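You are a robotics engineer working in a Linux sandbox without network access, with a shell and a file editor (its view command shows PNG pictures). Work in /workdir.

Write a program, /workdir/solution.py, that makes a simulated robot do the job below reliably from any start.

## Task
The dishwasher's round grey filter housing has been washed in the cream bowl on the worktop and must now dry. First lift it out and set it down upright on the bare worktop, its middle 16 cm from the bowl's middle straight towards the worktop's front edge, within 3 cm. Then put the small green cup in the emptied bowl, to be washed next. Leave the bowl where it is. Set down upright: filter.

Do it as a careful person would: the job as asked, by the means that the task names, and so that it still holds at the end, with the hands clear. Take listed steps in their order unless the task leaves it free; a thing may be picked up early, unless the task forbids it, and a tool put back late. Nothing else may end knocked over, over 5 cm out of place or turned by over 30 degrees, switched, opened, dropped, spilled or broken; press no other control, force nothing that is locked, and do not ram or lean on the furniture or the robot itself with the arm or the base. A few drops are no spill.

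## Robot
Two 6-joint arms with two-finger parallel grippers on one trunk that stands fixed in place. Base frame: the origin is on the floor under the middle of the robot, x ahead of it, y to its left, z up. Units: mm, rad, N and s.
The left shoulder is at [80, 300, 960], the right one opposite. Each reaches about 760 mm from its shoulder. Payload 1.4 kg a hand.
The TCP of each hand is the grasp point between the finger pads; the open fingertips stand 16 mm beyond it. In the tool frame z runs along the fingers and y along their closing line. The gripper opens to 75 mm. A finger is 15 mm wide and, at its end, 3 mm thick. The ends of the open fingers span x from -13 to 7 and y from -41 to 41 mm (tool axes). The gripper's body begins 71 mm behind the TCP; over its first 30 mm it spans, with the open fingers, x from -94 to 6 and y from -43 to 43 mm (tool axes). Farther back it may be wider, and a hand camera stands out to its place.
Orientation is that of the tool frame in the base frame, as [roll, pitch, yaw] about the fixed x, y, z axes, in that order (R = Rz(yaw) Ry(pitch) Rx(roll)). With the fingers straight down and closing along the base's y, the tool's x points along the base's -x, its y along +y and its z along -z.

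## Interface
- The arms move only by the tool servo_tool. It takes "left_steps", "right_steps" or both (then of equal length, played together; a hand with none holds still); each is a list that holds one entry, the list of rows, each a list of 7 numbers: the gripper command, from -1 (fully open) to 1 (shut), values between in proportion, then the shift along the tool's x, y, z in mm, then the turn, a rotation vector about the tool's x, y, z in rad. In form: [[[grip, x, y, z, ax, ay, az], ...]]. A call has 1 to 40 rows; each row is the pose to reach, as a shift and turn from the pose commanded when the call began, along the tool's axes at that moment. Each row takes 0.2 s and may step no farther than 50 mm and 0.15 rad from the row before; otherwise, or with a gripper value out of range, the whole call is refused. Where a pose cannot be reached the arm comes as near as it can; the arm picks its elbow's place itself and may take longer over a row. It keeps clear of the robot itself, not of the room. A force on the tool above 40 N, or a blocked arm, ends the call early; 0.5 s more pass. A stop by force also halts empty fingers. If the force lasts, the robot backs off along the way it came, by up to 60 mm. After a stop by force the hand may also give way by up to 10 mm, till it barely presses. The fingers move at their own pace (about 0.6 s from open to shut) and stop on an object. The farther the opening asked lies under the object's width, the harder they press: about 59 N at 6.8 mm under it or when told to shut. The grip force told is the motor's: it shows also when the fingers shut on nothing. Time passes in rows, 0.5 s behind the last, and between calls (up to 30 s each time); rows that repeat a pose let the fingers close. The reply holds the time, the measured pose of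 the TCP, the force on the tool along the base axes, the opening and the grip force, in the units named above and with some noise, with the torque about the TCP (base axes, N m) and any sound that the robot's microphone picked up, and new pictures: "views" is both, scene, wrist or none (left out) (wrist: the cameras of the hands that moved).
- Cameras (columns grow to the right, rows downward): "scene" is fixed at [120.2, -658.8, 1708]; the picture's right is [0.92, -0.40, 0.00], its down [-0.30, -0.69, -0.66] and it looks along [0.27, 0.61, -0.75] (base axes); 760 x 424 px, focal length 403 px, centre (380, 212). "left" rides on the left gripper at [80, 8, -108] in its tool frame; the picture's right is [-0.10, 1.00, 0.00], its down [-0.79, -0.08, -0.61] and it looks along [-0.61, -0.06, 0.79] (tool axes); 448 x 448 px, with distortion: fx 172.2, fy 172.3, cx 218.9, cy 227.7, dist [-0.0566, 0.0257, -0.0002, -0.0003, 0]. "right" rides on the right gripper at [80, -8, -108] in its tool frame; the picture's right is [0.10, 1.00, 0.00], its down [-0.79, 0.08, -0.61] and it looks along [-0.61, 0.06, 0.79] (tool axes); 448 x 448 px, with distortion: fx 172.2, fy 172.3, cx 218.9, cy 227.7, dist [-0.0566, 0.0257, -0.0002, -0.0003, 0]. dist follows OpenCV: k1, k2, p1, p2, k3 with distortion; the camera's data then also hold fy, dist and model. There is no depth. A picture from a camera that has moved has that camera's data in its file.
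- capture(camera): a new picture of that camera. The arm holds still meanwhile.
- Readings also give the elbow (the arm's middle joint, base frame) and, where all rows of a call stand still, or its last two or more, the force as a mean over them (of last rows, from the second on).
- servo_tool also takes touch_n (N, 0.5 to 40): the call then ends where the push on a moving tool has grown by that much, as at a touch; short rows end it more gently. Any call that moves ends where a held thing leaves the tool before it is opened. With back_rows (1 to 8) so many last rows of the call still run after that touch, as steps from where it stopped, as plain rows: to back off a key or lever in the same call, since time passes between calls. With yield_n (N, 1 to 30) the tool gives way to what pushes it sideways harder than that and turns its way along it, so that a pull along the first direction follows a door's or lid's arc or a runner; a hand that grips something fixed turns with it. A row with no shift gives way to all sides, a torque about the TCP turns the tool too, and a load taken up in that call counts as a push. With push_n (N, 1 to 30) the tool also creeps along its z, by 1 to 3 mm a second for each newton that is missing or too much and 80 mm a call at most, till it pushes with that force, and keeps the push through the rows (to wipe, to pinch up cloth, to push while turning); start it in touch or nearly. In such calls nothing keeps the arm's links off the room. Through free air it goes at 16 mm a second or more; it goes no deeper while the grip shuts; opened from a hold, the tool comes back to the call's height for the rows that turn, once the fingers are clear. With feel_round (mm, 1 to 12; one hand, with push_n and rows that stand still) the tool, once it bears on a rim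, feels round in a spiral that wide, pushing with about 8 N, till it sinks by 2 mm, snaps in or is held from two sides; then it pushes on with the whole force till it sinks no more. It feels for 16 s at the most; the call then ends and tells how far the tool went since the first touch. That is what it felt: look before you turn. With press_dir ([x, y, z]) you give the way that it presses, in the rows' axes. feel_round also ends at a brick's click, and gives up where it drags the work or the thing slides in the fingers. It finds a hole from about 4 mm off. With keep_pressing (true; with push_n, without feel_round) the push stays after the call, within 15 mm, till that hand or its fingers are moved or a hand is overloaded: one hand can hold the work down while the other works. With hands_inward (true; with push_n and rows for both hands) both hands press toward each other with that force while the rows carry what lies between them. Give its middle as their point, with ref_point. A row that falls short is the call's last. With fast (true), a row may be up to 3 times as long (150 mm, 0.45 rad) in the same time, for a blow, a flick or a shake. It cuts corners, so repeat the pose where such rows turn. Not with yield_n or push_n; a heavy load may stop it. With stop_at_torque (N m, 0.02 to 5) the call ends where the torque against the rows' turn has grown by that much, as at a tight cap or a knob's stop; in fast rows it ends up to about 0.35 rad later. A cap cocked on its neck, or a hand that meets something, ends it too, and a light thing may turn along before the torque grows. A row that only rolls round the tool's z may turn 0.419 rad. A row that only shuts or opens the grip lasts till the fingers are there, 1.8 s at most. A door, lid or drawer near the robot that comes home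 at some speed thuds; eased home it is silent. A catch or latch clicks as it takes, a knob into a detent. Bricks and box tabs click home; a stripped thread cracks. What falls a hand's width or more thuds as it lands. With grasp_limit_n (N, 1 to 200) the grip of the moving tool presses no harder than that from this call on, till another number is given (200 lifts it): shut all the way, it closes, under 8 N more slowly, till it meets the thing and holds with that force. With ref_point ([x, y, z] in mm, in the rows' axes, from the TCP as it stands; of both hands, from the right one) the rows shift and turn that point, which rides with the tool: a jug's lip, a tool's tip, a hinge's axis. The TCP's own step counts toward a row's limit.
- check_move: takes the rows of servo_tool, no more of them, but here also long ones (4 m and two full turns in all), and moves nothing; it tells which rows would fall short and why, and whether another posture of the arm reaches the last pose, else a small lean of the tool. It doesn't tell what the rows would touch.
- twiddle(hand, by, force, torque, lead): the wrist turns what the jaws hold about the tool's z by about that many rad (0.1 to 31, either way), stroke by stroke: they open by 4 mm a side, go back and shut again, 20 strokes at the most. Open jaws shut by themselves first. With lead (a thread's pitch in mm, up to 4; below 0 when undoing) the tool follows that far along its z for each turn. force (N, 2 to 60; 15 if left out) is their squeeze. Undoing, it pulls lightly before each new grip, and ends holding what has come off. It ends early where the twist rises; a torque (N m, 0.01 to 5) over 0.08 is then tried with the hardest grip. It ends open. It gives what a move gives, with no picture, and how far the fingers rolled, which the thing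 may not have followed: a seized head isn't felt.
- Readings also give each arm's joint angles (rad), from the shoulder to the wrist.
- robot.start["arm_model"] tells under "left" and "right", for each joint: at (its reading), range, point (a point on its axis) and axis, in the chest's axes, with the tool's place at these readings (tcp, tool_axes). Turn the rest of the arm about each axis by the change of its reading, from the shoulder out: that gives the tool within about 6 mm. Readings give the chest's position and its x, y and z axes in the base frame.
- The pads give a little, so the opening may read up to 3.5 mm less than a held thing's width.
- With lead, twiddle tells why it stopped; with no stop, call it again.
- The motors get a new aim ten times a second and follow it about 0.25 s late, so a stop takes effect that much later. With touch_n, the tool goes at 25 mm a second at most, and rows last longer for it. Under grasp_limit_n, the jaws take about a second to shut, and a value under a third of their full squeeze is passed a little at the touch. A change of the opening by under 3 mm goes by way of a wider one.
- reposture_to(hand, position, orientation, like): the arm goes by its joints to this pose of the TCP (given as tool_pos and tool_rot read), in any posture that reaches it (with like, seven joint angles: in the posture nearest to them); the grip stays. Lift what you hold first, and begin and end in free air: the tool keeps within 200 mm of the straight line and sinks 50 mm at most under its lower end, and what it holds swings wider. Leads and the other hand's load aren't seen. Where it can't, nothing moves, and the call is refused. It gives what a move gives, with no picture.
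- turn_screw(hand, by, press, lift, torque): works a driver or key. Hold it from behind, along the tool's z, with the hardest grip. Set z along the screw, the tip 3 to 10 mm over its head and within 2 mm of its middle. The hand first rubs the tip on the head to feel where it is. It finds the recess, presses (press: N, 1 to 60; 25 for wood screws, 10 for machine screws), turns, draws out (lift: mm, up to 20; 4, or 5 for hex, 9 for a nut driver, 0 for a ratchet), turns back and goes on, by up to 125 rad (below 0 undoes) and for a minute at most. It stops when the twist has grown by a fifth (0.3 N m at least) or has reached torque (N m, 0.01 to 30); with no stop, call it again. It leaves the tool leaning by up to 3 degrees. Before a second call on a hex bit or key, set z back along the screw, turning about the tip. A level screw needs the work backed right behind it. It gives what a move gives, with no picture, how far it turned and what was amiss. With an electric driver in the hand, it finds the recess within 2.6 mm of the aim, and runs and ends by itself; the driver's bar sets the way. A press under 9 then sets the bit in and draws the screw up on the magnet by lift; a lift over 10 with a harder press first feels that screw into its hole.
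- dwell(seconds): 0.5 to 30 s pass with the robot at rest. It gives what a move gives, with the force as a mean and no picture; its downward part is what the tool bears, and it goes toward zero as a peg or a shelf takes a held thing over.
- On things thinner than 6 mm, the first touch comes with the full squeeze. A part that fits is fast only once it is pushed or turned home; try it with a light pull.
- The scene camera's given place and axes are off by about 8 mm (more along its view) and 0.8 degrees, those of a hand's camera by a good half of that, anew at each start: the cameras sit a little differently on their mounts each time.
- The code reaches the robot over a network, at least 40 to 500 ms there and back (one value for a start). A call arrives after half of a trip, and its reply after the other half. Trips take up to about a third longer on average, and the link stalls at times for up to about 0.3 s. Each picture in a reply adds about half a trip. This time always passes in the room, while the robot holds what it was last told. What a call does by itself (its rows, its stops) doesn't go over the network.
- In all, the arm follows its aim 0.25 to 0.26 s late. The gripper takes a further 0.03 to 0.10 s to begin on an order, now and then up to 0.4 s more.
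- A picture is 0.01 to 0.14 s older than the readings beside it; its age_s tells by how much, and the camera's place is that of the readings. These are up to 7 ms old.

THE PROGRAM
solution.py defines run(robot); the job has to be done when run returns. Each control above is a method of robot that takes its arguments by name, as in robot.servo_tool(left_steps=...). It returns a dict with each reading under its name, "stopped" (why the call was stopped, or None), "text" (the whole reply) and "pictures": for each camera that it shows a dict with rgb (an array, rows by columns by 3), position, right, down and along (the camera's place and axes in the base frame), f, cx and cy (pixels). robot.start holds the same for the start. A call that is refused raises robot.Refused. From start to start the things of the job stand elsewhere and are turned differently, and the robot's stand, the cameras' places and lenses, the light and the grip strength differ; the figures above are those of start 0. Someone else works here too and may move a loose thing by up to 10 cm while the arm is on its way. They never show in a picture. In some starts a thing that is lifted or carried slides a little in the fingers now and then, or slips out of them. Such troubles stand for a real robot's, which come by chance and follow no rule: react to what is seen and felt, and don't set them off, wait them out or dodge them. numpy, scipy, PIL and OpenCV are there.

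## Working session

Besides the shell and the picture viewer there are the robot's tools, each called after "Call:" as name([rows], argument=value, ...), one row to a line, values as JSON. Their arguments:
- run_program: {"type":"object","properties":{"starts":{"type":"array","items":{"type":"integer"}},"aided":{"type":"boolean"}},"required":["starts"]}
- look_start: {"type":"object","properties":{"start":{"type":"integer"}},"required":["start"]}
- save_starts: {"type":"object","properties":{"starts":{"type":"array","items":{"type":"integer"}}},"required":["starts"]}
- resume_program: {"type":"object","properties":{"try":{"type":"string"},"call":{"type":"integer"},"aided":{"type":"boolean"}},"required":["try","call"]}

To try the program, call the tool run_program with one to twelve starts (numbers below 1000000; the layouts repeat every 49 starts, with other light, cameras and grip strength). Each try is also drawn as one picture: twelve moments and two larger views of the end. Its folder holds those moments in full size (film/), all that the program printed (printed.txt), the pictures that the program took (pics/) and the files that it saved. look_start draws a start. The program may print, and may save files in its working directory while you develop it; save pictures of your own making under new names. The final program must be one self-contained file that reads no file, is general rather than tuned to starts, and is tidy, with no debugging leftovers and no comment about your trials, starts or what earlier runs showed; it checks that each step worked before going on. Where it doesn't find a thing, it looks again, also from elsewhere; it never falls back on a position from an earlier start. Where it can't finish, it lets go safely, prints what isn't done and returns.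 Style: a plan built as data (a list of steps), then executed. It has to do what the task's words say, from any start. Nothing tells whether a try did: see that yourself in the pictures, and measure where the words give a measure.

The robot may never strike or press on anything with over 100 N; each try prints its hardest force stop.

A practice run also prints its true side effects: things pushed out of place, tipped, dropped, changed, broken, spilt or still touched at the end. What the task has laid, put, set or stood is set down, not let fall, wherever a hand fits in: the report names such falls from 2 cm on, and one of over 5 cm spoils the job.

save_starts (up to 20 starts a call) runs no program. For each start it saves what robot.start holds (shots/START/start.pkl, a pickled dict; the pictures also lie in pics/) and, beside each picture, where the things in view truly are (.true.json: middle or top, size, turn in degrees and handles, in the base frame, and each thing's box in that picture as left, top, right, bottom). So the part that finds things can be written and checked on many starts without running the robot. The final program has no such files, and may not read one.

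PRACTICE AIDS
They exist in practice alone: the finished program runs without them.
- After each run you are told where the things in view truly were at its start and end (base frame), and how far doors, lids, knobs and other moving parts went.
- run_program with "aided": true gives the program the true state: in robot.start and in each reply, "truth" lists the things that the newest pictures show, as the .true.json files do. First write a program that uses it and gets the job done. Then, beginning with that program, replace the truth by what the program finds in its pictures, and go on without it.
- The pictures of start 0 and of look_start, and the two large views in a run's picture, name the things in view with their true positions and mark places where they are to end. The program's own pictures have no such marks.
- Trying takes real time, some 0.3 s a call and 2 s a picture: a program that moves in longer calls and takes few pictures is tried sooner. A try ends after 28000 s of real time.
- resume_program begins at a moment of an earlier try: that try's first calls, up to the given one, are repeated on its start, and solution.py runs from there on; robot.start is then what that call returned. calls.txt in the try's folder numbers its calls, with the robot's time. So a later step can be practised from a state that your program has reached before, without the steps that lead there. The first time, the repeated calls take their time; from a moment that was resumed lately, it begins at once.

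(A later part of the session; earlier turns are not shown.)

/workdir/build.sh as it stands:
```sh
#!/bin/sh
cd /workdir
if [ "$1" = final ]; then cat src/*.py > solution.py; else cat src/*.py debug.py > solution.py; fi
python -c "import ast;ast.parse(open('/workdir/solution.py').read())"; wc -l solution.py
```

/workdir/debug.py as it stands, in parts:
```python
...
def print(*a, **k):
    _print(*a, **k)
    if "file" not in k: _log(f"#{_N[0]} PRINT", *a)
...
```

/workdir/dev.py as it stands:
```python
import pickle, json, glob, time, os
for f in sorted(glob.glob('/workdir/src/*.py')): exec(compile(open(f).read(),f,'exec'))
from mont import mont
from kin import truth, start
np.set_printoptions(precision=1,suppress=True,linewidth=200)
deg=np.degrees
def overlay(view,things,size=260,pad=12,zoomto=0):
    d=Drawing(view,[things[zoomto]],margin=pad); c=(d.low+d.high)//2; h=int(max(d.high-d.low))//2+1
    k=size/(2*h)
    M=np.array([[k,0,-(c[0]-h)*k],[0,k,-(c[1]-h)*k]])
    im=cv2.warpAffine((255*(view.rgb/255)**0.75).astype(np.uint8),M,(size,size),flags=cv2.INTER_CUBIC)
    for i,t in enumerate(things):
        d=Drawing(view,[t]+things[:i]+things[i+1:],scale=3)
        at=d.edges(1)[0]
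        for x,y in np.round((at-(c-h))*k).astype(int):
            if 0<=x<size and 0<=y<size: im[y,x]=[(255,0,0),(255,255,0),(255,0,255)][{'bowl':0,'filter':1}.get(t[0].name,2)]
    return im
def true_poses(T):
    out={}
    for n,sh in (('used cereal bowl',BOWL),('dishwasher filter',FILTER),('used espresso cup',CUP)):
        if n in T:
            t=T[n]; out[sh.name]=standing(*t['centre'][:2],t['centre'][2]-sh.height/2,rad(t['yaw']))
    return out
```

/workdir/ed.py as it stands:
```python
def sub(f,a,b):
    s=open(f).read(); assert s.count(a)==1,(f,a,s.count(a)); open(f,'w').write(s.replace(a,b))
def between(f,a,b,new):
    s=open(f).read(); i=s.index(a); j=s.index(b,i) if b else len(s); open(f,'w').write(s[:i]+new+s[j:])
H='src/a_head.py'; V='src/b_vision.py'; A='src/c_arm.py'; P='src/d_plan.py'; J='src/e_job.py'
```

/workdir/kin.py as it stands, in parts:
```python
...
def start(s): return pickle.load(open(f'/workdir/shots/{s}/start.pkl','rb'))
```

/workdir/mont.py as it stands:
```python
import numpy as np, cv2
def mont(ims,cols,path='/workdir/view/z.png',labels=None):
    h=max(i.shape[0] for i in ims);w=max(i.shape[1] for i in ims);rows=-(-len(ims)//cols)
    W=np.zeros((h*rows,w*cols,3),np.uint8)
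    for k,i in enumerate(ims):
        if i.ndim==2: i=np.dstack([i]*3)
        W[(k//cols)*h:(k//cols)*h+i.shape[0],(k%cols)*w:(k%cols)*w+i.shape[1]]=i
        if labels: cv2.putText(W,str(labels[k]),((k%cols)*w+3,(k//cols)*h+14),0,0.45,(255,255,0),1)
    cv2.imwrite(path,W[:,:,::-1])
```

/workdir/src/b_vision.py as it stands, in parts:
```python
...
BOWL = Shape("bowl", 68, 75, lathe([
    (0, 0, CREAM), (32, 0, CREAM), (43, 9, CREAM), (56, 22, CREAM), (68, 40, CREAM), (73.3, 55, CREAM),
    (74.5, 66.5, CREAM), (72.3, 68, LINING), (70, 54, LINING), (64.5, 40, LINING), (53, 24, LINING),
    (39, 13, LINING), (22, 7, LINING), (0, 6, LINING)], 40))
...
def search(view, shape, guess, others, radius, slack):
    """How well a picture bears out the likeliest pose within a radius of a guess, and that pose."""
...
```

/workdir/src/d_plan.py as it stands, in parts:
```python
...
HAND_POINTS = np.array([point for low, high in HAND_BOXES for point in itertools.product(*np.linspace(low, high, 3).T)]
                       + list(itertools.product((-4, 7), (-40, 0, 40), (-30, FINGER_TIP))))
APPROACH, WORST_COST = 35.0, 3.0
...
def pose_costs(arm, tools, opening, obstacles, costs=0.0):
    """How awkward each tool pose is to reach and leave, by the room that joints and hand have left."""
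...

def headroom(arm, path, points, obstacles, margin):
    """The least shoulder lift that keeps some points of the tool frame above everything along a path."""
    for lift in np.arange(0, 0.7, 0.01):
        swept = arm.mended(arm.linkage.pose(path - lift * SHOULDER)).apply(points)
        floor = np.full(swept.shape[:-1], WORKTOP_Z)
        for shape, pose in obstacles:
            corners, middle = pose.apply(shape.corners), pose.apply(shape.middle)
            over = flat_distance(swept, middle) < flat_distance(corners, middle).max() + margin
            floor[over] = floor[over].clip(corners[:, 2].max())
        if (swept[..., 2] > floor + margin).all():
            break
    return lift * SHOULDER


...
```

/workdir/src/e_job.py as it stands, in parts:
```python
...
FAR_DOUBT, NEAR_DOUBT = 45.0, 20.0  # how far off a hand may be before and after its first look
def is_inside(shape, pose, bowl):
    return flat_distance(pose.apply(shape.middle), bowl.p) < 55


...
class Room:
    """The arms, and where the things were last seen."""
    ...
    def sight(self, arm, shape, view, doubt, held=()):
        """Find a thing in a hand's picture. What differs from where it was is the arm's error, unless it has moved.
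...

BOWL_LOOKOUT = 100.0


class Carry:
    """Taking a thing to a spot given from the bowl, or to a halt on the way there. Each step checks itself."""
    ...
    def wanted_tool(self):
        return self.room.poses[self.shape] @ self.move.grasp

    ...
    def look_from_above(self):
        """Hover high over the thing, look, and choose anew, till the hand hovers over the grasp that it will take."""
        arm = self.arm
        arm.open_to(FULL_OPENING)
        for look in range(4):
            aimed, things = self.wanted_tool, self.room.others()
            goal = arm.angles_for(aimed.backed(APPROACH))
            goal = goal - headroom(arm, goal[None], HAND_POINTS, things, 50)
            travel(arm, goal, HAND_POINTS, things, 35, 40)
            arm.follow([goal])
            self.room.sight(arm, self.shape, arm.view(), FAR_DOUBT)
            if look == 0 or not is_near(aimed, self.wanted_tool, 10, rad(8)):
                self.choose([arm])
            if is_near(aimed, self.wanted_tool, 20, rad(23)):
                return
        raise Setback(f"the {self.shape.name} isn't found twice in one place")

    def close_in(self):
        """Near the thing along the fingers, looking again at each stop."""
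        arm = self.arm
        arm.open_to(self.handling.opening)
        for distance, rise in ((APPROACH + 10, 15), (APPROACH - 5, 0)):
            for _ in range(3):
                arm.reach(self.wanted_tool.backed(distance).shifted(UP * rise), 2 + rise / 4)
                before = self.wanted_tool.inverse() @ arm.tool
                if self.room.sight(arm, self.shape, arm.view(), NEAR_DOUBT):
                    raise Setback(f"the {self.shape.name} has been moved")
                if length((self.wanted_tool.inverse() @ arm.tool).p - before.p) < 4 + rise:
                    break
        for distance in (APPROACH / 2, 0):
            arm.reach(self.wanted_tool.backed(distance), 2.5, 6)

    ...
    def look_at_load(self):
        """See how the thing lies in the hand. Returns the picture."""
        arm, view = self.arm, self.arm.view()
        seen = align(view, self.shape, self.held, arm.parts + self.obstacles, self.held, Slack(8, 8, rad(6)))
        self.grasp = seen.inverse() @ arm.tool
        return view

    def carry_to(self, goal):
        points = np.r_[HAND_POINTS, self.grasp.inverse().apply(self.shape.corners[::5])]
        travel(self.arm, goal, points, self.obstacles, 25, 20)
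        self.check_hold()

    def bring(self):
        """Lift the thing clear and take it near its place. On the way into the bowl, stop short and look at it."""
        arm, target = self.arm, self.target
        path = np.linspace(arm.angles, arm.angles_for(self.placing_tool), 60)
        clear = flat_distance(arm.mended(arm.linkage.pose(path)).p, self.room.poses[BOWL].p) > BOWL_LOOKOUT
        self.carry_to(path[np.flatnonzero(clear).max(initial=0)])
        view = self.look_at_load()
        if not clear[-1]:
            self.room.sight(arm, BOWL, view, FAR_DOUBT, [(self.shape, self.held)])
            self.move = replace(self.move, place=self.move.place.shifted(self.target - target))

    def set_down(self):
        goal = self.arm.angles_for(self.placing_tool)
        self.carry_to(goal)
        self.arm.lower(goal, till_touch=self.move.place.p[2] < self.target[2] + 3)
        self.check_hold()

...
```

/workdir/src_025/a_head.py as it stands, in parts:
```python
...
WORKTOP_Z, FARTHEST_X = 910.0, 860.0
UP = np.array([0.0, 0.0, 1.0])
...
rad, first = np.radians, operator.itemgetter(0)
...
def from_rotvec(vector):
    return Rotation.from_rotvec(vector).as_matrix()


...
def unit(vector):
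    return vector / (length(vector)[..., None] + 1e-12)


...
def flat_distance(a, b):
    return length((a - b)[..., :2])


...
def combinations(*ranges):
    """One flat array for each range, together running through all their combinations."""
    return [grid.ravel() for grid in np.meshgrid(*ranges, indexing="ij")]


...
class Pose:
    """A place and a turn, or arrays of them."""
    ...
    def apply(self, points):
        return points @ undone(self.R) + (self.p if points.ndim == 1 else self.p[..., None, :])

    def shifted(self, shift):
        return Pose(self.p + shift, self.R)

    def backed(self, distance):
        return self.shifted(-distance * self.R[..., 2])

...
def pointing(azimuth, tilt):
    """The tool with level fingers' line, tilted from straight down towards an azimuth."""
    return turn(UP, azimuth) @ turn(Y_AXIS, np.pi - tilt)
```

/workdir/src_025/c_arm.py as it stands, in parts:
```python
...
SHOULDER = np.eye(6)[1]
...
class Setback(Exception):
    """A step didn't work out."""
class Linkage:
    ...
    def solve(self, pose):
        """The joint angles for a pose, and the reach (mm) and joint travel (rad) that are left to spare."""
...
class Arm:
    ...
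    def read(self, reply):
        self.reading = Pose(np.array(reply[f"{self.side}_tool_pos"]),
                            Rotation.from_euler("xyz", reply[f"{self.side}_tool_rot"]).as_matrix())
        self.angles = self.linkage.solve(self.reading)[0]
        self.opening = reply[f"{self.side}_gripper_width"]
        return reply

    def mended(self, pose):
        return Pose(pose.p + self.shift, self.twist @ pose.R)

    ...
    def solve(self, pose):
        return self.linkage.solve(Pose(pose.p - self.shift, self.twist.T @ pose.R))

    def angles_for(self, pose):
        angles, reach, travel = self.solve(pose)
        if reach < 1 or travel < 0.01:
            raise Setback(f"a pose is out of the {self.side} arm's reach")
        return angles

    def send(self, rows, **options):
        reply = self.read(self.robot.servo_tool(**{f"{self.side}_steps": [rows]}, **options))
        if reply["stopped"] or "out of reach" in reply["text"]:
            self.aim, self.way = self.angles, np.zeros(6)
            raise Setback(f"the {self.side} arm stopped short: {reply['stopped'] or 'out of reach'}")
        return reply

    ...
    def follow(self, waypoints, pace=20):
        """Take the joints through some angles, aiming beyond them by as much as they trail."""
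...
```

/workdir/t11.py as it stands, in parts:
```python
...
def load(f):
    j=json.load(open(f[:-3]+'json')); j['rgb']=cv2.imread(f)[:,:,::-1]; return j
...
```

```bash
cd /workdir && grep -E "STEP|PRINT|SURVEY|choose|sight|truth|in hand|search|!!" runs/027_start44/trace.txt | cut -c1-200 | sed -n '9,60p'; python - <<'EOF'
from PIL import Image
im=Image.open('/workdir/runs/027_start44/fits.jpg'); im.resize((im.width*3//4,im.height*3//4)).save('/tmp/f.png')
EOF
```

```text
#5 SURVEY {'bowl': '[655.7 187.5 910. ] lean[0. 0.] yaw0', 'filter': '[495.1 188.5 910. ] lean[0. 0.] yaw86', 'cup': '[584.3 366.2 966. ] lean[0. 0.] yaw80'}
#5 STEP choose cpu 3
  choose cup left cost 1.95 az30 t50 r115 -> az-40 t130 r27 place [655.7 187.5 931. ] lean[0. 0.] yaw-90
#5 STEP look_from_above cpu 4
  #9 truth [('filter', [507.0, 149.0, 954.0], -96.0, 0), ('cup', [596.0, 335.0, 938.0], 90.0, 180), ('bowl', [665.0, 150.0, 944.0], -91.0, 0)]
  #9 search cup r45 fit 0.93 d[ 15.5 -40.2  20.1] [598.4 325.  986. ] lean[-91.  151.2] yaw86
  #9 sight cup moved False shift [ -8.9  44.2 -18.3] twist [-1.8  3.  -0. ] [584.3 366.2 966. ] lean[-0.  0.] yaw86
  choose cup left cost 2.06 az-54 t50 r49 -> az-40 t130 r13 place [655.7 187.5 931. ] lean[0. 0.] yaw180
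  #12 truth [('filter', [507.0, 149.0, 954.0], -96.0, 0), ('cup', [596.0, 335.0, 938.0], 90.0, 180), ('bowl', [665.0, 150.0, 944.0], -91.0, 0)]
  #12 search cup r45 fit 0.81 d[ 5.   4.7 -3.8] [587.9 371.1 962.1] lean[ 28.7 174.7] yaw86
  #12 sight cup moved False shift [ -8.5  38.7 -13. ] twist [-1.3  5.9  0.1] [584.3 366.2 966. ] lean[-0.  0.] yaw86
#12 STEP close_in cpu 5
  #15 truth [('filter', [507.0, 149.0, 954.0], -96.0, 0), ('cup', [596.0, 335.0, 938.0], 90.0, 180), ('bowl', [665.0, 150.0, 944.0], -91.0, 0)]
  #15 search cup r20 fit 0.89 d[ 1.1  1.1 -2.6] [585.5 367.4 963.4] lean[155.7 -89.8] yaw86
  #15 sight cup moved False shift [ -9.7  37.4 -10.3] twist [-1.1  5.8  0.1] [584.3 366.2 966. ] lean[0. 0.] yaw86
  #18 truth [('filter', [507.0, 149.0, 954.0], -96.0, 0), ('cup', [596.0, 335.0, 938.0], 90.0, 180), ('bowl', [665.0, 150.0, 944.0], -91.0, 0)]
  #18 search cup r20 fit 0.75 d[ 1.2 -3.   0.6] [585.6 363.  966.6] lean[-150.2  -98.3] yaw86
  #18 sight cup moved False shift [-10.9  40.5 -11.1] twist [-1.5  5.5  0. ] [584.3 366.2 966. ] lean[-0.  0.] yaw86
#21 STEP grip cpu 6
#22 STEP bring cpu 6
  #24 truth [('filter', [507.0, 149.0, 954.0], -96.0, 0), ('cup', [630.0, 257.0, 1028.0], 97.0, 172), ('bowl', [665.0, 150.0, 944.0], -91.0, 0)]
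  #24 in hand [-5.1 -0.2 -4.4] planned [-3.1 -0.  -2.6] turn [ 0.1 -0.8  0. ] [ 615.5  283.1 1059.5] lean[-39.6 167.6] yaw92
  #24 search bowl r45 fit 0.55 d[  5.5 -80.6  -7. ] [662.  105.6 903.1] lean[-2.1 -1.3] yaw-0
  #24 search bowl r130 fit 0.56 d[  6.8 -85.2  -9.1] [662.8 100.3 900.9] lean[-3.4 -0.4] yaw-0
  #24 sight bowl moved True shift [-8.8 37.   3.3] twist [0.7 6.8 0.2] [661.2 106.9 910. ] lean[-0. -0.] yaw-0
#24 STEP set_down cpu 7
#30 STEP let_go cpu 7
  #32 truth [('filter', [507.0, 149.0, 954.0], -96.0, 0), ('cup', [669.0, 89.0, 954.0], 93.0, 171), ('bowl', [665.0, 116.0, 958.0], -87.0, 45)]
  #32 in hand [-5.1 -0.4 -4.7] planned [-3.1 -0.  -2.6] turn [ 0.2 -1.3 -0. ] [ 660.   108.7 1005.5] lean[ 82.8 156.7] yaw90
  #34 truth [('filter', [507.0, 149.0, 954.0], -96.0, 0), ('cup', [668.0, 152.0, 941.0], -31.0, 68), ('bowl', [663.0, 146.0, 944.0], -97.0, 0)]
  #34 search cup r40 fit 0.00 d[-1.3  0.5  3. ] [ 658.8  108.9 1008.5] lean[ 51.5 170.1] yaw90
  #38 truth [('filter', [507.0, 149.0, 954.0], -96.0, 0), ('cup', [668.0, 152.0, 941.0], -31.0, 68), ('bowl', [663.0, 146.0, 944.0], -97.0, 0)]
  #38 search bowl r130 fit 0.67 d[-7.6 76.6  4.4] [653.9 184.2 914.4] lean[ 1.2 -0.5] yaw-0
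  #38 search bowl r130 fit 0.88 d[-7.4 76.4  4.2] [654.1 184.1 914.3] lean[ 1.3 -0.4] yaw-0
  #38 search filter r20 fit 0.03 d[16.2  3.3  0.8] [670.3 187.4 924.8] lean[0.1 0. ] yaw-67
  #38 search filter r130 fit 1.00 d[ 0.1 -0.  -0.1] [495.2 188.8 909.9] lean[0.4 0. ] yaw85
  #38 search cup r20 fit 0.10 d[-12.3  -6.9  -0.1] [641.8 177.2 916.9] lean[0.1 0.1] yaw-40
#40 SURVEY {'bowl': '[654.1 184.1 910. ] lean[0. 0.] yaw0', 'filter': '[495.2 188.8 910. ] lean[0. 0.] yaw85', 'cup': '[654.1 184.1 917. ] lean[0. 0.] yaw0'}
#40 PRINT Done.
```

View /tmp/f.png

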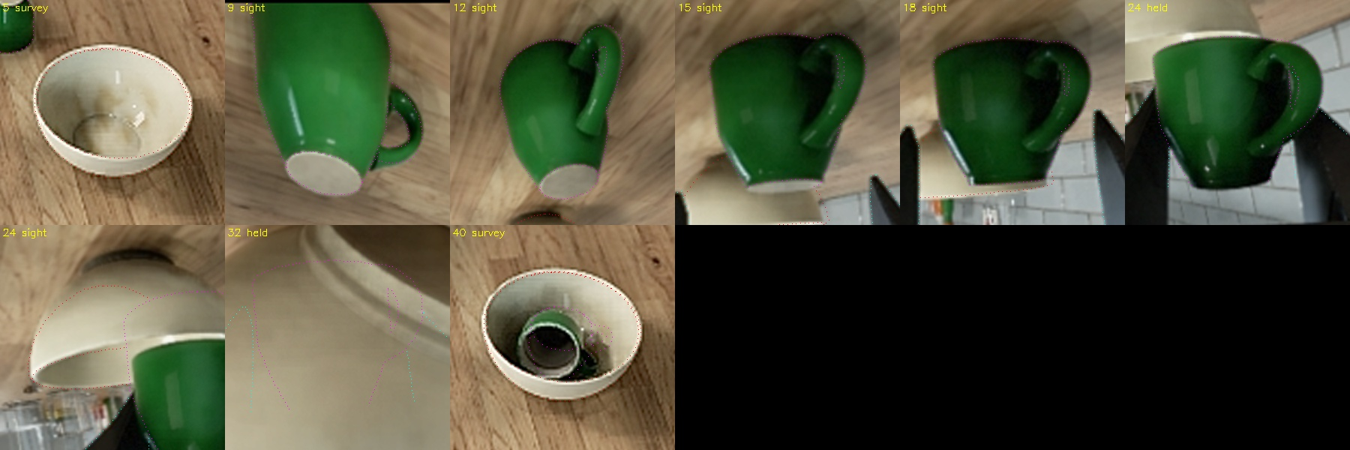

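```bash
cd /workdir && python - <<'EOF'
import glob,re,numpy as np
rows=[]
for f in sorted(glob.glob('runs/01[4-9]*/trace.txt')+glob.glob('runs/02[0-7]*/trace.txt')):
    L=open(f).read().split('\n'); step=''; z=None; az=''
    for l in L:
        m=re.search(r'STEP (\w+)',l)
        if m: step=m.group(1)
        m=re.search(r'choose cup.*-> (az\S+ t\S+)',l)
        if m: az=m.group(1)
        m=re.search(r' at \[([^\]]*)\]',l)
        if m: z=float(m.group(1).split()[2])
        m=re.search(r'search bowl r45 fit (\S+) d\[([^\]]*)\]',l)
        if m and step=='bring':
            d=np.array(m.group(2).split(),float); rows.append((float(m.group(1)),np.hypot(*d[:2]).round(),d[2],z-910,az,f[5:16]))
a=np.array([r[:4] for r in rows]); print(len(a)); print(np.percentile(a,[0,5,25,50,75,95,100],axis=0).round(2))
for r in sorted(rows)[:8]: print(r)
print()
for r in sorted(rows,key=lambda r:-r[1])[:5]: print(r)
EOF
```

```text
75
[[  0.32   1.   -10.7  108.4 ]
 [  0.36   1.    -7.81 133.88]
 [  0.6    5.    -3.15 149.8 ]
 [  0.69  10.    -1.1  166.3 ]
 [  0.74  15.5    1.75 177.2 ]
 [  0.8   31.6    5.1  184.12]
 [  0.98  81.    14.4  193.7 ]]
(0.32, np.float64(9.0), np.float64(-5.2), 138.29999999999995, 'az-40 t50', '014_start11')
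(0.32, np.float64(19.0), np.float64(-5.6), 136.20000000000005, 'az-40 t50', '014_start13')
(0.32, np.float64(66.0), np.float64(-9.7), 132.20000000000005, 'az-40 t50', '014_start3/')
(0.35, np.float64(25.0), np.float64(-2.3), 147.20000000000005, 'az-40 t55', '014_start6/')
(0.36, np.float64(4.0), np.float64(0.3), 128.0999999999999, 'az30 t55', '017_start39')
(0.39, np.float64(4.0), np.float64(8.1), 137.79999999999995, 'az30 t80', '019_start39')
(0.51, np.float64(10.0), np.float64(-3.2), 174.5999999999999, 'az-34 t125', '018_start14')
(0.51, np.float64(38.0), np.float64(-1.2), 164.5, 'az-40 t55', '017_start15')

(0.55, np.float64(81.0), np.float64(-7.0), 115.29999999999995, 'az-40 t130', '027_start44')
(0.32, np.float64(66.0), np.float64(-9.7), 132.20000000000005, 'az-40 t50', '014_start3/')
(0.51, np.float64(38.0), np.float64(-1.2), 164.5, 'az-40 t55', '017_start15')
(0.57, np.float64(33.0), np.float64(-10.4), 143.0, 'az-40 t55', '024_start1/')
(0.71, np.float64(31.0), np.float64(-10.7), 148.4000000000001, 'az-40 t55', '023_start1/')
```

```bash
cd /workdir && cat > t12.py <<'EOF'
from dev import *
class R: pass
r=R(); r.start=start(0); room=Room(r)
x,y,az,t=combinations(np.arange(560,720,20.),np.arange(0,300,30.),rad(np.arange(-80,81,10)),rad(np.arange(15,66,5)))
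for arm in room.arms:
    tools=Pose(np.c_[x,y,np.full(len(x),962.)],pointing(az,t))
    ok=pose_costs(arm,tools,75,[])<2.5
    for rise in (60,120):
        look=tools.shifted(rise*UP-100*unit(tools.R[...,2]*(1,1,0)))
        a,reach,trav=arm.solve(look); bad=ok&((reach<1)|(trav<0.01))
        print(arm.side,rise,ok.sum(),bad.sum(),np.unique(deg(t[bad]).round(),return_counts=True),np.unique(deg(az[bad]).round()))
EOF
python t12.py
```

```text
left 60 4441 189 (array([30., 35., 40., 45., 50., 55., 60., 65.]), array([ 2,  6, 12, 20, 23, 35, 45, 46])) [-80. -70. -60.  30.  40.  50.  60.]
left 120 4441 725 (array([20., 25., 30., 35., 40., 45., 50., 55., 60., 65.]), array([  6,  21,  31,  59,  71,  91, 101, 110, 120, 115])) [-80. -70. -60. -50. -40. -30. -20. -10.   0.  10.  20.  30.  40.  50.  60.]
right 60 723 1 (array([65.]), array([1])) [-30.]
right 120 723 42 (array([45., 50., 55., 60., 65.]), array([ 3,  7, 10, 11, 11])) [-30. -20. -10.   0.  70.  80.]
```

```bash
cd /workdir && cat > t12.py <<'EOF'
from dev import *
class R: pass
r=R(); r.start=start(0); room=Room(r)
x,y,az,t=combinations(np.arange(600,720,20.),np.arange(0,300,30.),rad(np.arange(-80,81,10)),rad(np.arange(15,66,5)))
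for arm in room.arms:
    tools=Pose(np.c_[x,y,np.full(len(x),962.)],pointing(az,t))
    ok=pose_costs(arm,tools,75,[])<2.5; anyok=np.zeros(len(x),bool)
    for dt in (15,10,20,5,0):
        look=Pose(tools.p+103*UP-100*unit(tools.R[...,2]*(1,1,0)),pointing(az,t-rad(dt)))
        a,reach,trav=arm.solve(look); bad=ok&((reach<1)|(trav<0.01)); anyok|=~bad
        print(arm.side,dt,ok.sum(),bad.sum(),(ok&(reach<1)).sum(),(~anyok).sum(),np.unique(deg(t[bad]).round()),np.unique(deg(az[bad]).round()))
print(arm.linkage.limits)
EOF
python t12.py
```

```text
left 15 2609 1304 1292 1304 [30. 35. 40. 45. 50. 55. 60. 65.] [-80. -70. -60. -50. -40. -30. -20. -10.   0.  10.  20.  30.  40.  50.  60.]
left 10 2609 808 796 808 [30. 35. 40. 45. 50. 55. 60. 65.] [-80. -70. -60. -50. -40. -30. -20. -10.   0.  10.  20.  30.  40.  50.  60.]
left 20 2609 1736 1724 808 [30. 35. 40. 45. 50. 55. 60. 65.] [-80. -70. -60. -50. -40. -30. -20. -10.   0.  10.  20.  30.  40.  50.  60.]
left 5 2609 401 391 401 [30. 35. 40. 45. 50. 55. 60. 65.] [-80. -70. -60. -50. -40. -30.  10.  20.  30.  40.  50.  60.]
left 0 2609 222 217 222 [35. 40. 45. 50. 55. 60. 65.] [-80. -70. -60. -50.  20.  30.  40.  50.  60.]
right 15 314 190 190 190 [45. 50. 55. 60. 65.] [-20. -10.   0.  10.  20.  30.  40.  50.  60.  70.  80.]
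right 10 314 72 72 72 [45. 50. 55. 60. 65.] [-20. -10.   0.  10.  20.  30.  40.  50.  60.  70.  80.]
right 20 314 263 263 72 [45. 50. 55. 60. 65.] [-20. -10.   0.  10.  20.  30.  40.  50.  60.  70.  80.]
right 5 314 15 15 15 [55. 60. 65.] [-20. -10.  70.  80.]
right 0 314 4 4 4 [60. 65.] [-20.  80.]
[[-2.6  3. ]
 [-1.5  2.1]
 [ 0.   3.1]
 [-1.5  1.5]
 [ 0.   3.1]
 [-2.1  2.1]]
```

```bash
cd /workdir && python - <<'EOF'
import glob,re,numpy as np
rows=[]
for f in sorted(glob.glob('runs/01[4-9]*/trace.txt')+glob.glob('runs/02[0-7]*/trace.txt')):
    L=open(f).read().split('\n'); step=''; z=None; az=''
    for l in L:
        m=re.search(r'STEP (\w+)',l)
        if m: step=m.group(1)
        m=re.search(r'choose cup.*-> (az\S+ t\S+)',l)
        if m: az=m.group(1)
        m=re.search(r' at \[([^\]]*)\]',l)
        if m: z=float(m.group(1).split()[2])
        m=re.search(r'search bowl r45 fit (\S+) d\[([^\]]*)\]',l)
        if m and step=='bring':
            d=np.array(m.group(2).split(),float); rows.append((round(z-910),float(m.group(1)),int(np.hypot(*d[:2])),az,f[5:8]))
print('; '.join(f'z{z} f{f} d{d} {a} r{r[1:]}' for z,f,d,a,r in sorted(rows)[:40]))
EOF
```

```text
z108 f0.73 d11  r15; z115 f0.55 d80 az-40 t130 r27; z128 f0.36 d3 az30 t55 r17; z132 f0.32 d65 az-40 t50 r14; z135 f0.77 d8 az-34 t115 r26; z136 f0.32 d19 az-40 t50 r14; z138 f0.32 d8 az-40 t50 r14; z138 f0.39 d3 az30 t80 r19; z138 f0.74 d21 az-40 t50 r20; z139 f0.68 d7 az-30 t50 r14; z140 f0.76 d1 az40 t55 r20; z143 f0.57 d32 az-40 t55 r24; z143 f0.77 d10 az-40 t50 r14; z144 f0.79 d10 az40 t50 r20; z146 f0.55 d14 az-30 t17 r18; z146 f0.61 d1 az-40 t55 r20; z147 f0.35 d25 az-40 t55 r14; z148 f0.71 d30 az-40 t55 r23; z149 f0.74 d3 az-40 t50 r14; z151 f0.61 d5 az-30 t55 r14; z151 f0.69 d20 az-40 t50 r19; z151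 f0.81 d6  r15; z152 f0.81 d7  r15; z153 f0.61 d1  r15; z154 f0.63 d26 az-40 t60 r20; z154 f0.65 d13  r15; z154 f0.7 d5  r15; z154 f0.98 d5  r15; z155 f0.74 d4 az40 t50 r20; z157 f0.75 d2  r15; z159 f0.56 d17 az-40 t55 r23; z160 f0.74 d2  r15; z161 f0.6 d20 az-40 t50 r15; z163 f0.63 d17 az-40 t50 r24; z163 f0.69 d14 az-30 t55 r14; z164 f0.51 d38 az-40 t55 r17; z166 f0.62 d10 az-30 t15 r19; z166 f0.71 d5 az-40 t45 r20; z168 f0.66 d24 az-30 t15 r18; z170 f0.57 d9 az-30 t55 r15
```

```bash
cd /workdir && cat > e13.py <<'EOF'
from ed import *
import glob
def anyf(a):
    fs=[f for f in glob.glob('src/*.py') if a in open(f).read()]; assert len(fs)==1,(a,fs); return fs[0]
def s(a,b): sub(anyf(a),a,b)
s('''def headroom(arm''','''def best_lookout(arm, tool):
    """A pose short of a tool pose, and high enough for the hand's camera to look down past the hand's load."""
    short, height = combinations(np.arange(100, 181, 20), WORKTOP_Z + np.array([165, 145, 125]))
    places = np.c_[tool.p[:2] - short[:, None] * unit(tool.R[:2, 2]), height]
    _, reach, travel = arm.solve(Pose(places, tool.R))
    return Pose(places[np.argmax(height - short / 5 + 1000 * ((reach > 3) & (travel > 0.03)))], tool.R)


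def headroom(arm''')
s('''BOWL_LOOKOUT = 100.0


''','''
''')
between(J, '    def bring(self):', '    def set_down(self):', '''    def bring(self):
        """Lift the thing clear and take it near its place. Stop short of the bowl and look where that is."""
        arm, room = self.arm, self.room
        into_bowl = is_inside(self.shape, self.move.place, room.poses[BOWL])
        for _ in range(3):
            tool, target = self.placing_tool, self.target
            self.carry_to(arm.angles_for(best_lookout(arm, tool) if into_bowl else tool))
            view = self.look_at_load()
            moved = into_bowl and room.sight(arm, BOWL, view, FAR_DOUBT, [(self.shape, self.held)])
            self.move = replace(self.move, place=self.move.place.shifted(self.target - target))
            if not moved:
                return
        raise Setback("the bowl isn't found twice in one place")

''')
EOF
python e13.py; grep -n -B3 -A3 "^class Carry" src/e_job.py; cat > t12.py <<'EOF'
from dev import *
from collections import Counter
class R: pass
r=R(); r.start=start(0); room=Room(r)
x,y,az,t=combinations(np.arange(600,720,20.),np.arange(0,300,30.),rad(np.arange(-80,81,10)),rad(np.arange(15,66,5)))
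for arm in room.arms:
    tools=Pose(np.c_[x,y,np.full(len(x),962.)],pointing(az,t))
    ok=pose_costs(arm,tools,75,[])<3; c=Counter()
    for k in np.flatnonzero(ok):
        l=best_lookout(arm,tools[k]); a,reach,trav=arm.solve(l)
        c[(int(l.p[2]-910),int(round(flat_distance(l.p,tools[k].p))),bool(reach>1 and trav>.01))]+=1
    print(c)
EOF
python t12.py
```

```text
183-# ---------------------------------------------------------------- carrying one thing
184-
185-
186:class Carry:
187-    """Taking a thing to a spot given from the bowl, or to a halt on the way there. Each step checks itself."""
188-
189-    def __init__(self, room, shape, offset):
Counter({(165, 100, True): 2307, (165, 100, False): 105, (145, 100, True): 50, (165, 120, True): 48, (125, 100, True): 46, (145, 120, True): 14, (165, 140, True): 14, (165, 160, True): 9, (145, 140, True): 7, (125, 120, True): 4, (165, 180, True): 2, (125, 160, True): 1, (125, 140, True): 1, (145, 160, True): 1})
Counter({(165, 100, True): 304, (165, 120, True): 5, (125, 100, True): 2, (145, 140, True): 2, (145, 100, True): 1})
```

```bash
cd /workdir && cat > e14.py <<'EOF'
from ed import *
import glob
f=[f for f in glob.glob('src/*.py') if 'def best_lookout' in open(f).read()][0]
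between(f,'def best_lookout','def headroom(arm','''def best_lookout(arm, tool):
    """A pose short of a tool pose, and high enough for the hand's camera to look down past the hand's load."""
    short, height = combinations(np.arange(0, 181, 20), np.linspace(tool.p[2], WORKTOP_Z + 165, 7))
    places = np.c_[tool.p[:2] - short[:, None] * unit(tool.R[:2, 2]), height]
    _, reach, spare = arm.solve(Pose(places, tool.R))
    merit = np.where((reach > 3) & (spare > 0.03), height - np.abs(short - 100) / 2, -np.inf)
    return Pose(places[np.argmax(merit)], tool.R)


''')
sub(J,'''carrying one thing


class Carry''','''carrying one thing

class Carry''')
EOF
python e14.py; python t12.py | cut -c1-700; grep -n -A2 "^# -----" src/*.py | grep -v "^--" | cut -c1-110 | head -40; ./build.sh
```

```text
Counter({(165, 100, True): 2307, (146, 100, True): 66, (127, 100, True): 55, (165, 120, True): 48, (108, 100, True): 44, (89, 100, True): 24, (146, 120, True): 18, (70, 100, True): 15, (89, 80, True): 6, (52, 100, True): 5, (127, 120, True): 4, (70, 80, True): 3, (52, 80, True): 2, (108, 80, True): 2, (52, 60, True): 2, (89, 20, True): 2, (127, 80, True): 1, (89, 60, True): 1, (165, 80, True): 1, (108, 60, True): 1, (146, 80, True): 1, (108, 120, True): 1})
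Counter({(165, 100, True): 304, (165, 120, True): 5, (127, 100, True): 4, (146, 100, True): 1})
src/a_head.py:21:# ---------------------------------------------------------------- geometry
src/a_head.py-22-
src/a_head.py-23-def turn(axis, angle):
src/b_vision.py:3:# ---------------------------------------------------------------- shapes
src/b_vision.py-4-
src/b_vision.py-5-WOOD, CREAM, MESH, FRAME, GREEN, WHITE, DARK, OTHER, LINING = range(9)
src/b_vision.py:97:# ---------------------------------------------------------------- pictures
src/b_vision.py-98-
src/b_vision.py-99-# Each colour's shades as (share, mean, spread) of warmth, tint and log brightness, less th
src/c_arm.py:3:# ---------------------------------------------------------------- arms
src/c_arm.py-4-
src/c_arm.py-5-JOINTS = [0, 1, 3, 4, 5, 6]
src/d_plan.py:3:# ---------------------------------------------------------------- choosing grasps and paths
src/d_plan.py-4-
src/d_plan.py-5-FINGER_TIP, FINGER_ROOT = 16.0, -71.0
src/e_job.py:3:# ---------------------------------------------------------------- keeping track of things
src/e_job.py-4-
src/e_job.py-5-WORK_AREA, WORK_RADIUS = standing(550, 30), 420.0
src/e_job.py:183:# ---------------------------------------------------------------- carrying one thing
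src/e_job.py-184-
src/e_job.py-185-class Carry:
src/e_job.py:350:# ---------------------------------------------------------------- the plan
src/e_job.py-351-
src/e_job.py-352-FILTER_DISTANCE = 160.0
1446 solution.py
```

```bash
cd /workdir && cat resume_hook.py >> solution.py
```

```text
(no output)
```

Call:
resume_program(try="025_start44", call=63, aided=true)

```text
start 44: the program ran to its end; ended at 422 s after 168 calls; force stops 1, the hardest at 40 N; side effects: none; picture: runs/028_start44/film.png
truly, at the start (base frame, mm): dishwasher filter middle [665.0, 150.0, 968.0], turned -90.0 degrees; used espresso cup middle [602.0, -74.0, 938.0], turned -168.0 degrees; used cereal bowl middle [665.0, 150.0, 944.0], turned -90.0 degrees; dishwasher start button middle [349.0, -270.0, 828.0], slid to -0.0 (shut 0.0, open 3.0); dishwasher power button middle [349.0, 60.0, 828.0], slid to -0.0 (shut 0.0, open 3.0); dishwasher program button middle [349.0, -150.0, 828.0], slid to -0.0 (shut 0.0, open 3.0)
truly, at the end (base frame, mm): dishwasher filter middle [507.0, 149.0, 954.0], turned -96.0 degrees; kitchen unit worktop top [689.0, 283.0, 910.0], turned -90.0 degrees; used espresso cup middle [662.0, 154.0, 948.0], turned 103.0 degrees; used cereal bowl middle [666.0, 148.0, 944.0], turned -90.0 degrees; dishwasher start button middle [349.0, -270.0, 828.0], slid to -0.0 (shut 0.0, open 3.0); used mug middle [500.0, 752.0, 957.0], turned -90.0 degrees
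truly, parts that move: dishwasher start button slides from 0 (shut) to 3 (open) mm: -0 at the start, -0 to -0 on the way, -0 at the end; dishwasher power button slides from 0 (shut) to 3 (open) mm: -0 at the start, -0 to -0 on the way, -0 at the end; dishwasher program button slides from 0 (shut) to 3 (open) mm: -0 at the start, -0 to -0 on the way, -0 at the end; cutlery drawer slides from 0 (shut) to 420 (open) mm: 0 at the start, 0 to 0 on the way, 0 at the end
Setback: the left arm stopped short: stopped in row 9 (left hand): the held thing left the tool; the commanded pose is now the measured one
Setback: the left arm stopped short: stopped in row 12 (left hand): the held thing left the tool; the commanded pose is now the measured one
Setback: the left arm stopped short: stopped in row 9 (left hand): the held thing left the tool; the commanded pose is now the measured one
Setback: the left arm stopped short: stopped in row 9 (left hand): the held thing left the tool; the commanded pose is now the measured one
Setback: something is in the left hand's way
Done.
```

```bash
cd /workdir && grep -E "STEP (grip|bring|set|let)|PRINT|choose cup|truth|in hand|search bowl r45|!!" runs/028_start44/trace.txt | sed -E "s/\('filter'[^)]*\), //; s/, \('bowl', \[665.0, 150.0, 944.0\], -91.0, 0\)//" | awk '{k=$0; sub(/^ *#[0-9]+/,"",k); if(k!=last)print; last=k}' | cut -c1-170 | head -90; grep -A3 "STEP grip" runs/028_start44/trace.txt | grep " l t" | sed -E 's/cmd-read.*sag \[[^]]*\]//' | cut -c1-120
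```

```text
  #3 truth [('cup', [596.0, 335.0, 938.0], 90.0, 180)]
  choose cup left cost 1.95 az30 t50 r115 -> az-40 t130 r27 place [655.7 187.5 931. ] lean[0. 0.] yaw-90
  #9 truth [('cup', [596.0, 335.0, 938.0], 90.0, 180)]
  choose cup left cost 2.02 az-55 t50 r51 -> az-40 t130 r13 place [655.7 187.5 931. ] lean[0. 0.] yaw180
  #12 truth [('cup', [596.0, 335.0, 938.0], 90.0, 180)]
#23 STEP grip cpu 4
#24 STEP bring cpu 4
  #25 !! stopped in row 9 (left hand): the held thing left the tool; the commanded pose is now the measured one ['clock: 153.8', 'stopped in row 9 (left hand): the held t
#25 PRINT Setback: the left arm stopped short: stopped in row 9 (left hand): the held thing left the tool; the commanded pose is now the measured one
  #32 truth [('cup', [591.0, 327.0, 938.0], 88.0, 180)]
  choose cup left cost 1.95 az28 t50 r125 -> az-40 t130 r1 place [655.4 187.3 931. ] lean[0. 0.] yaw-90
  #38 truth [('cup', [591.0, 327.0, 938.0], 88.0, 180)]
  choose cup left cost 1.93 az-54 t50 r63 -> az-40 t130 r17 place [655.4 187.3 931. ] lean[0. 0.] yaw180
  #41 truth [('cup', [591.0, 327.0, 938.0], 88.0, 180)]
#51 STEP grip cpu 9
#52 STEP bring cpu 9
  #53 !! stopped in row 12 (left hand): the held thing left the tool; the commanded pose is now the measured one ['clock: 206.6', 'stopped in row 12 (left hand): the held
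#53 PRINT Setback: the left arm stopped short: stopped in row 12 (left hand): the held thing left the tool; the commanded pose is now the measured one
  #60 truth [('cup', [599.0, 244.0, 938.0], 92.0, 180)]
  choose cup left cost 1.80 az-37 t50 r108 -> az-40 t130 r3 place [654.8 187.1 931. ] lean[0. 0.] yaw-40
  #66 truth [('cup', [599.0, 244.0, 938.0], 92.0, 180)]
  choose cup left cost 1.84 az-49 t50 r89 -> az-40 t130 r7 place [654.8 187.1 931. ] lean[0. 0.] yaw180
  #69 truth [('cup', [599.0, 244.0, 938.0], 92.0, 180)]
#74 STEP grip cpu 14
#75 STEP bring cpu 14
  #76 !! stopped in row 9 (left hand): the held thing left the tool; the commanded pose is now the measured one ['clock: 249.9', 'stopped in row 9 (left hand): the held t
#76 PRINT Setback: the left arm stopped short: stopped in row 9 (left hand): the held thing left the tool; the commanded pose is now the measured one
  #83 truth [('cup', [605.0, 243.0, 938.0], 75.0, 180), ('bowl', [665.0, 149.0, 944.0], -91.0, 0)]
  choose cup left cost 1.81 az-35 t50 r107 -> az-40 t130 r5 place [654.8 186.7 931. ] lean[0. 0.] yaw-20
  #89 truth [('cup', [605.0, 243.0, 938.0], 75.0, 180), ('bowl', [665.0, 149.0, 944.0], -91.0, 0)]
  choose cup left cost 2.03 az-68 t50 r35 -> az-40 t130 r8 place [654.8 186.7 931. ] lean[0. 0.] yaw180
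  #92 truth [('cup', [605.0, 243.0, 938.0], 75.0, 180), ('bowl', [665.0, 149.0, 944.0], -91.0, 0)]
#99 STEP grip cpu 19
#100 STEP bring cpu 19
  #101 !! stopped in row 9 (left hand): the held thing left the tool; the commanded pose is now the measured one ['clock: 297.2', 'stopped in row 9 (left hand): the held 
#101 PRINT Setback: the left arm stopped short: stopped in row 9 (left hand): the held thing left the tool; the commanded pose is now the measured one
  #108 truth [('cup', [602.0, 247.0, 938.0], 71.0, 180), ('bowl', [666.0, 148.0, 944.0], -90.0, 0)]
  choose cup left cost 1.79 az-39 t50 r108 -> az-40 t130 r-2 place [655.6 185.4 931. ] lean[0. 0.] yaw-40
  #114 truth [('cup', [602.0, 247.0, 938.0], 71.0, 180), ('bowl', [666.0, 148.0, 944.0], -90.0, 0)]
  choose cup left cost 2.14 az-74 t50 r28 -> az-40 t130 r6 place [655.6 185.4 931. ] lean[0. 0.] yaw180
  #117 truth [('cup', [602.0, 247.0, 938.0], 71.0, 180), ('bowl', [666.0, 148.0, 944.0], -90.0, 0)]
#121 PRINT Setback: something is in the left hand's way
  #123 !! stopped in row 12 (left hand): the force on the tool passed its limit at 40 N (the readings are from after the stop); the commanded pose is now the measured one
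  #127 truth [('cup', [602.0, 246.0, 938.0], 71.0, 180), ('bowl', [666.0, 148.0, 944.0], -90.0, 0)]
  choose cup left cost 1.88 az-28 t50 r117 -> az-40 t130 r-0 place [655.4 185.8 931. ] lean[0. 0.] yaw-10
  #133 truth [('cup', [602.0, 246.0, 938.0], 71.0, 180), ('bowl', [666.0, 148.0, 944.0], -90.0, 0)]
  choose cup left cost 2.79 az-73 t50 r27 -> az-40 t130 r9 place [655.4 185.8 931. ] lean[0. 0.] yaw180
  #136 truth [('cup', [602.0, 246.0, 938.0], 71.0, 180), ('bowl', [666.0, 148.0, 944.0], -90.0, 0)]
#144 STEP grip cpu 28
#145 STEP bring cpu 28
  #147 truth [('cup', [558.0, 224.0, 1157.0], 104.0, 170), ('bowl', [666.0, 148.0, 944.0], -90.0, 0)]
  #147 in hand [-3.3  0.  -2.5] planned [-3.1 -0.  -2.6] turn [ 0.4 -1.1 -0.5] [ 539.4  253.1 1191.8] lean[ 35.3 166.8] yaw100
  #147 search bowl r45 fit 0.97 d[-10.4  -5.8  11.6] [644.5 179.8 921.6] lean[-0.5  0.9] yaw0
#147 STEP set_down cpu 28
#158 STEP let_go cpu 28
  #160 truth [('cup', [662.0, 154.0, 948.0], 103.0, 178), ('bowl', [666.0, 148.0, 944.0], -90.0, 0)]
  #160 in hand [-3.3  0.  -2.5] planned [-3.1 -0.  -2.6] turn [ 0.4 -1.1 -0.5] [658.2 186.8 987. ] lean[156.5  86.8] yaw100
  #162 truth [('cup', [662.0, 154.0, 948.0], 103.0, 178), ('bowl', [666.0, 148.0, 944.0], -90.0, 0)]
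#168 PRINT Done.
  #24 l t151.3 at [585.8 366.2 934.7]  w58.8 F[-4.5, -1.4, 0.4]
  #52 l t203.6 at [579.4 357.  935.3]  w59.0 F[-4.9, -1.2, -0.7]
  #75 l t247.4 at [587.5 271.3 932.9]  w59.4 F[-0.8, 1.1, 1.3]
  #100 l t294.7 at [591.2 271.6 933.2]  w58.9 F[-3.8, -0.8, -0.4]
  #145 l t382.4 at [586.6 276.  932.5]  w59.0 F[-7.3, -1.1, -0.1]
  #146 l t387.3 at [ 544.5  252.3 1160.1]  w59.0 F[4.8, 1.1, 1.5]
```

```bash
cd /workdir && sed -n '/#117 truth/,/#124 /p' runs/028_start44/trace.txt | cut -c1-190 | grep -v "search\|mount"; python - <<'EOF'
import glob,re,collections
S=collections.defaultdict(list)
for d in sorted(glob.glob('runs/0*')):
    try: t=open(d+'/printed.txt').read()
    except: continue
    if int(d[5:8])<10: continue
    S[int(d.split('start')[1])].append(''.join(f'[{r}]' for r in re.findall(r'row (\d+) \(\w+ hand\): the held',t)) or '-')
print('; '.join(f"{k}:{' '.join(v)}" for k,v in sorted(S.items())))
EOF
```

```text
  #117 truth [('filter', [507.0, 149.0, 954.0], -96.0, 0), ('cup', [602.0, 247.0, 938.0], 71.0, 180), ('bowl', [666.0, 148.0, 944.0], -90.0, 0)]
  #117 sight cup moved False shift [-12.7  41.9 -11.5] twist [-1.6  4.9  0. ] [586.6 275.7 966. ] lean[-0. -0.] yaw66
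#117 STEP close_in cpu 23
  #118 l t328.9 at [ 563.4  299.2 1046.4] cmd-read [ 0.1  0.8 -1.9] sag [-0.8  1.6 -9.9  7.7 -6.3 -1.5] w75.1 F[-3.7, -1.8, -1.9]
  #119 l t331.6 at [592.4 309.8 985.5] cmd-read [-15.6  -0.4  -9.9] sag [-0.8  1.6 -9.9  7.7 -6.3 -1.5] w75.1 F[-10.8, -4.2, -4.7]
  #120 l t333.9 at [602.8 312.3 980.8] cmd-read [-30.   -1.9  -8. ] sag [ -1.1   6.1 -14.1  30.   -5.3  -1.8] w75.1 F[6.2, -0.4, -0.7]
  #121 l t337.0 at [589.6 311.1 989.2] cmd-read [-20.5  -1.4  -5.9] sag [-0.6 -4.5 -0.3 30.  -4.4 -0.3] w75.1 F[-9.0, -4.5, -5.1]
#121 PRINT Setback: something is in the left hand's way
#121 STEP note_failure cpu 23
#121 STEP put_back cpu 23
#121 STEP free_hand cpu 23
  #122 l t338.1 at [590.  311.2 991.6] cmd-read [-20.9  -1.5  -8.3] sag [ 0.2  2.8 -3.2 30.  -3.8 -1.9] w75.1 F[-7.1, -3.9, -4.2]
  #123 !! stopped in row 12 (left hand): the force on the tool passed its limit at 40 N (the readings are from after the stop); the commanded pose is now the measured one ['clock: 341.1', 's
  #124 l t347.0 at [ 213.8  485.4 1109.5] cmd-read [  6.1   2.7 -10.1] sag [0. 0. 0. 0. 0. 0.] w75.1 F[2.1, 0.3, 1.0]
0:- - -; 1:[9] [11] -; 2:- - -; 3:- - - - -; 4:- -; 5:- - -; 6:- - -; 7:- -; 8:- -; 9:- [9][10][10] [8] - [10][10]; 10:- - -; 11:[9] - -; 12:[12] [10] [9][9] [11]; 13:- - - -; 14:[12][12] - -; 15:-; 16:- [9] [9]; 17:- -; 18:-; 19:- - -; 20:[10] -; 21:-; 22:- - - - -; 23:-; 24:-; 25:-; 26:-; 27:-; 28:-; 29:-; 30:-; 31:-; 32:-; 33:- -; 34:-; 35:- -; 36:-; 37:-; 38:-; 39:- -; 40:-; 41:-; 42:-; 43:-; 44:[23] - - [9][12][9][9]; 45:[11][10]; 46:[9][10]; 47:[11]; 48:-; 100:-; 101:[10][11]; 102:-
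```

```bash
cd /workdir && grep "#123 !!" runs/028_start44/trace.txt | cut -c170-900; ls runs/028_start44/film; cat > t13.py <<'EOF'
from dev import *
class R: pass
r=R(); r.start=start(0); room=Room(r); arm=room.arms[0]
arm.shift=np.array([-12.7,41.9,-11.5]); arm.twist=from_rotvec(rad([-1.6,4.9,0]))
np.set_printoptions(precision=2)
for az in (-74,-73,-68,-55):
  for back,rise in ((45,15),(30,0),(0,0)):
    t=Pose(np.array([586.6,275.7,934]),pointing(rad(az),rad(50))).backed(back).shifted(UP*rise); a,re,tr=arm.solve(t); print(az,t.p,a,re.round(),tr.round(3))
print(arm.linkage.limits.T)
EOF
python t13.py
```

```text
e ['clock: 341.1', 'stops so far: 1, the hardest at 40 N', 'stopped in row 12 (left hand): the force on the tool passed its limit at 40 N (the readings are from after the stop); the commanded pose is now the measured one']
00_110s.png
01_129s.png
02_145s.png
03_166s.png
04_195s.png
05_218s.png
06_244s.png
07_278s.png
08_309s.png
09_349s.png
10_393s.png
11_422s.png
-74 [577.1  308.84 977.93] [-0.12  0.99  0.43  1.45  0.73 -1.33] 2.0 0.087
-74 [580.27 297.79 953.28] [-0.1   0.9   0.7   1.24  0.74 -1.3 ] 13.0 0.292
-74 [586.6 275.7 934. ] [-0.05  0.89  0.81  1.1   0.75 -1.23] 21.0 0.433
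-73 [576.52 308.67 977.93] [-0.12  0.93  0.54  1.37  0.73 -1.3 ] 6.0 0.162
-73 [579.88 297.68 953.28] [-0.09  0.87  0.75  1.2   0.74 -1.27] 17.0 0.338
-73 [586.6 275.7 934. ] [-0.05  0.87  0.85  1.06  0.76 -1.21] 24.0 0.472
-68 [573.69 307.66 977.93] [-0.11  0.77  0.85  1.13  0.76 -1.17] 23.0 0.404
-68 [577.99 297.01 953.28] [-0.09  0.76  0.97  1.    0.77 -1.14] 34.0 0.535
-68 [586.6 275.7 934. ] [-0.04  0.78  1.01  0.89  0.79 -1.08] 38.0 0.645
-55 [566.83 303.94 977.93] [-0.09  0.55  1.26  0.72  0.86 -0.85] 65.0 0.814
-55 [573.42 294.53 953.28] [-0.07  0.57  1.32  0.62  0.88 -0.83] 73.0 0.84
-55 [586.6 275.7 934. ] [-0.02  0.63  1.31  0.55  0.9  -0.79] 72.0 0.865
[[-2.58 -1.54  0.03 -1.54  0.03 -2.06]
 [ 3.02  2.06  3.05  1.54  3.11  2.06]]
```

```bash
cd /workdir && cat > e15.py <<'EOF'
from ed import *
between(P,'def headroom(arm',None,'''def lifted(arm, start, goal, points, obstacles, margin):
    """Two sets of joint angles, lifted by the shoulder till some points of the tool frame pass over everything.

    The higher of the two is lifted only once the lower has come level with it.
    """
    ends = np.array([start, goal])
    places = arm.linkage.pose(ends).p
    ahead = (places[:, 2] - places[:, 2].min()) / flat_distance(places, arm.linkage.points[1])
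    for lift in np.arange(0, 0.9, 0.01):
        raised = ends - np.outer((lift - ahead).clip(0), SHOULDER)
        swept = arm.mended(arm.linkage.pose(np.linspace(*raised, 25))).apply(points)
        floor = np.full(swept.shape[:-1], WORKTOP_Z)
        for shape, pose in obstacles:
            corners, middle = pose.apply(shape.corners), pose.apply(shape.middle)
            over = flat_distance(swept, middle) < flat_distance(corners, middle).max() + margin
            floor[over] = floor[over].clip(corners[:, 2].max())
        if (swept[..., 2] > floor + margin).all():
            break
    return raised


def travel(arm, goal, points, obstacles, margin, pace):
    """Go up as far as needed and across to above some joint angles."""
    arm.follow(lifted(arm, arm.angles, goal, points, obstacles, margin), pace)
''')
sub(J,'''            goal = goal - headroom(arm, goal[None], HAND_POINTS, things, 50)
''','''            goal = lifted(arm, goal, goal, HAND_POINTS, things, 50)[0]
''')
sub(J,'''((APPROACH + 10, 15), (APPROACH - 5, 0)):''','''((APPROACH, 20), (APPROACH - 5, 0)):''')
sub(J,'''arm.reach(self.wanted_tool.backed(distance).shifted(UP * rise), 2 + rise / 4)''','''arm.reach(arm.raised(self.wanted_tool.backed(distance), rise), 2 + rise / 5)''')
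sub(A,'''    def send(self, rows''','''    def raised(self, pose, height):
        """A pose lifted by the shoulder alone, which takes no more reach."""
        lift = height / flat_distance(pose.p, self.linkage.points[1])
        return self.mended(self.linkage.pose(self.angles_for(pose) - lift * SHOULDER))

    def send(self, rows''')
EOF
tail -22 src/d_plan.py | head -5; tail -3 src/d_plan.py; python e15.py; grep -n headroom src/*.py debug.py tip.py; ./build.sh
```

```text
    merit = np.where((reach > 3) & (spare > 0.03), height - np.abs(short - 100) / 2, -np.inf)
    return Pose(places[np.argmax(merit)], tool.R)


def headroom(arm, path, points, obstacles, margin):
    """Go up as far as needed and across to above some joint angles."""
    lift = headroom(arm, np.linspace(arm.angles, goal, 25), points, obstacles, margin)
    arm.follow([arm.angles - lift, goal - lift], pace)
1457 solution.py
```

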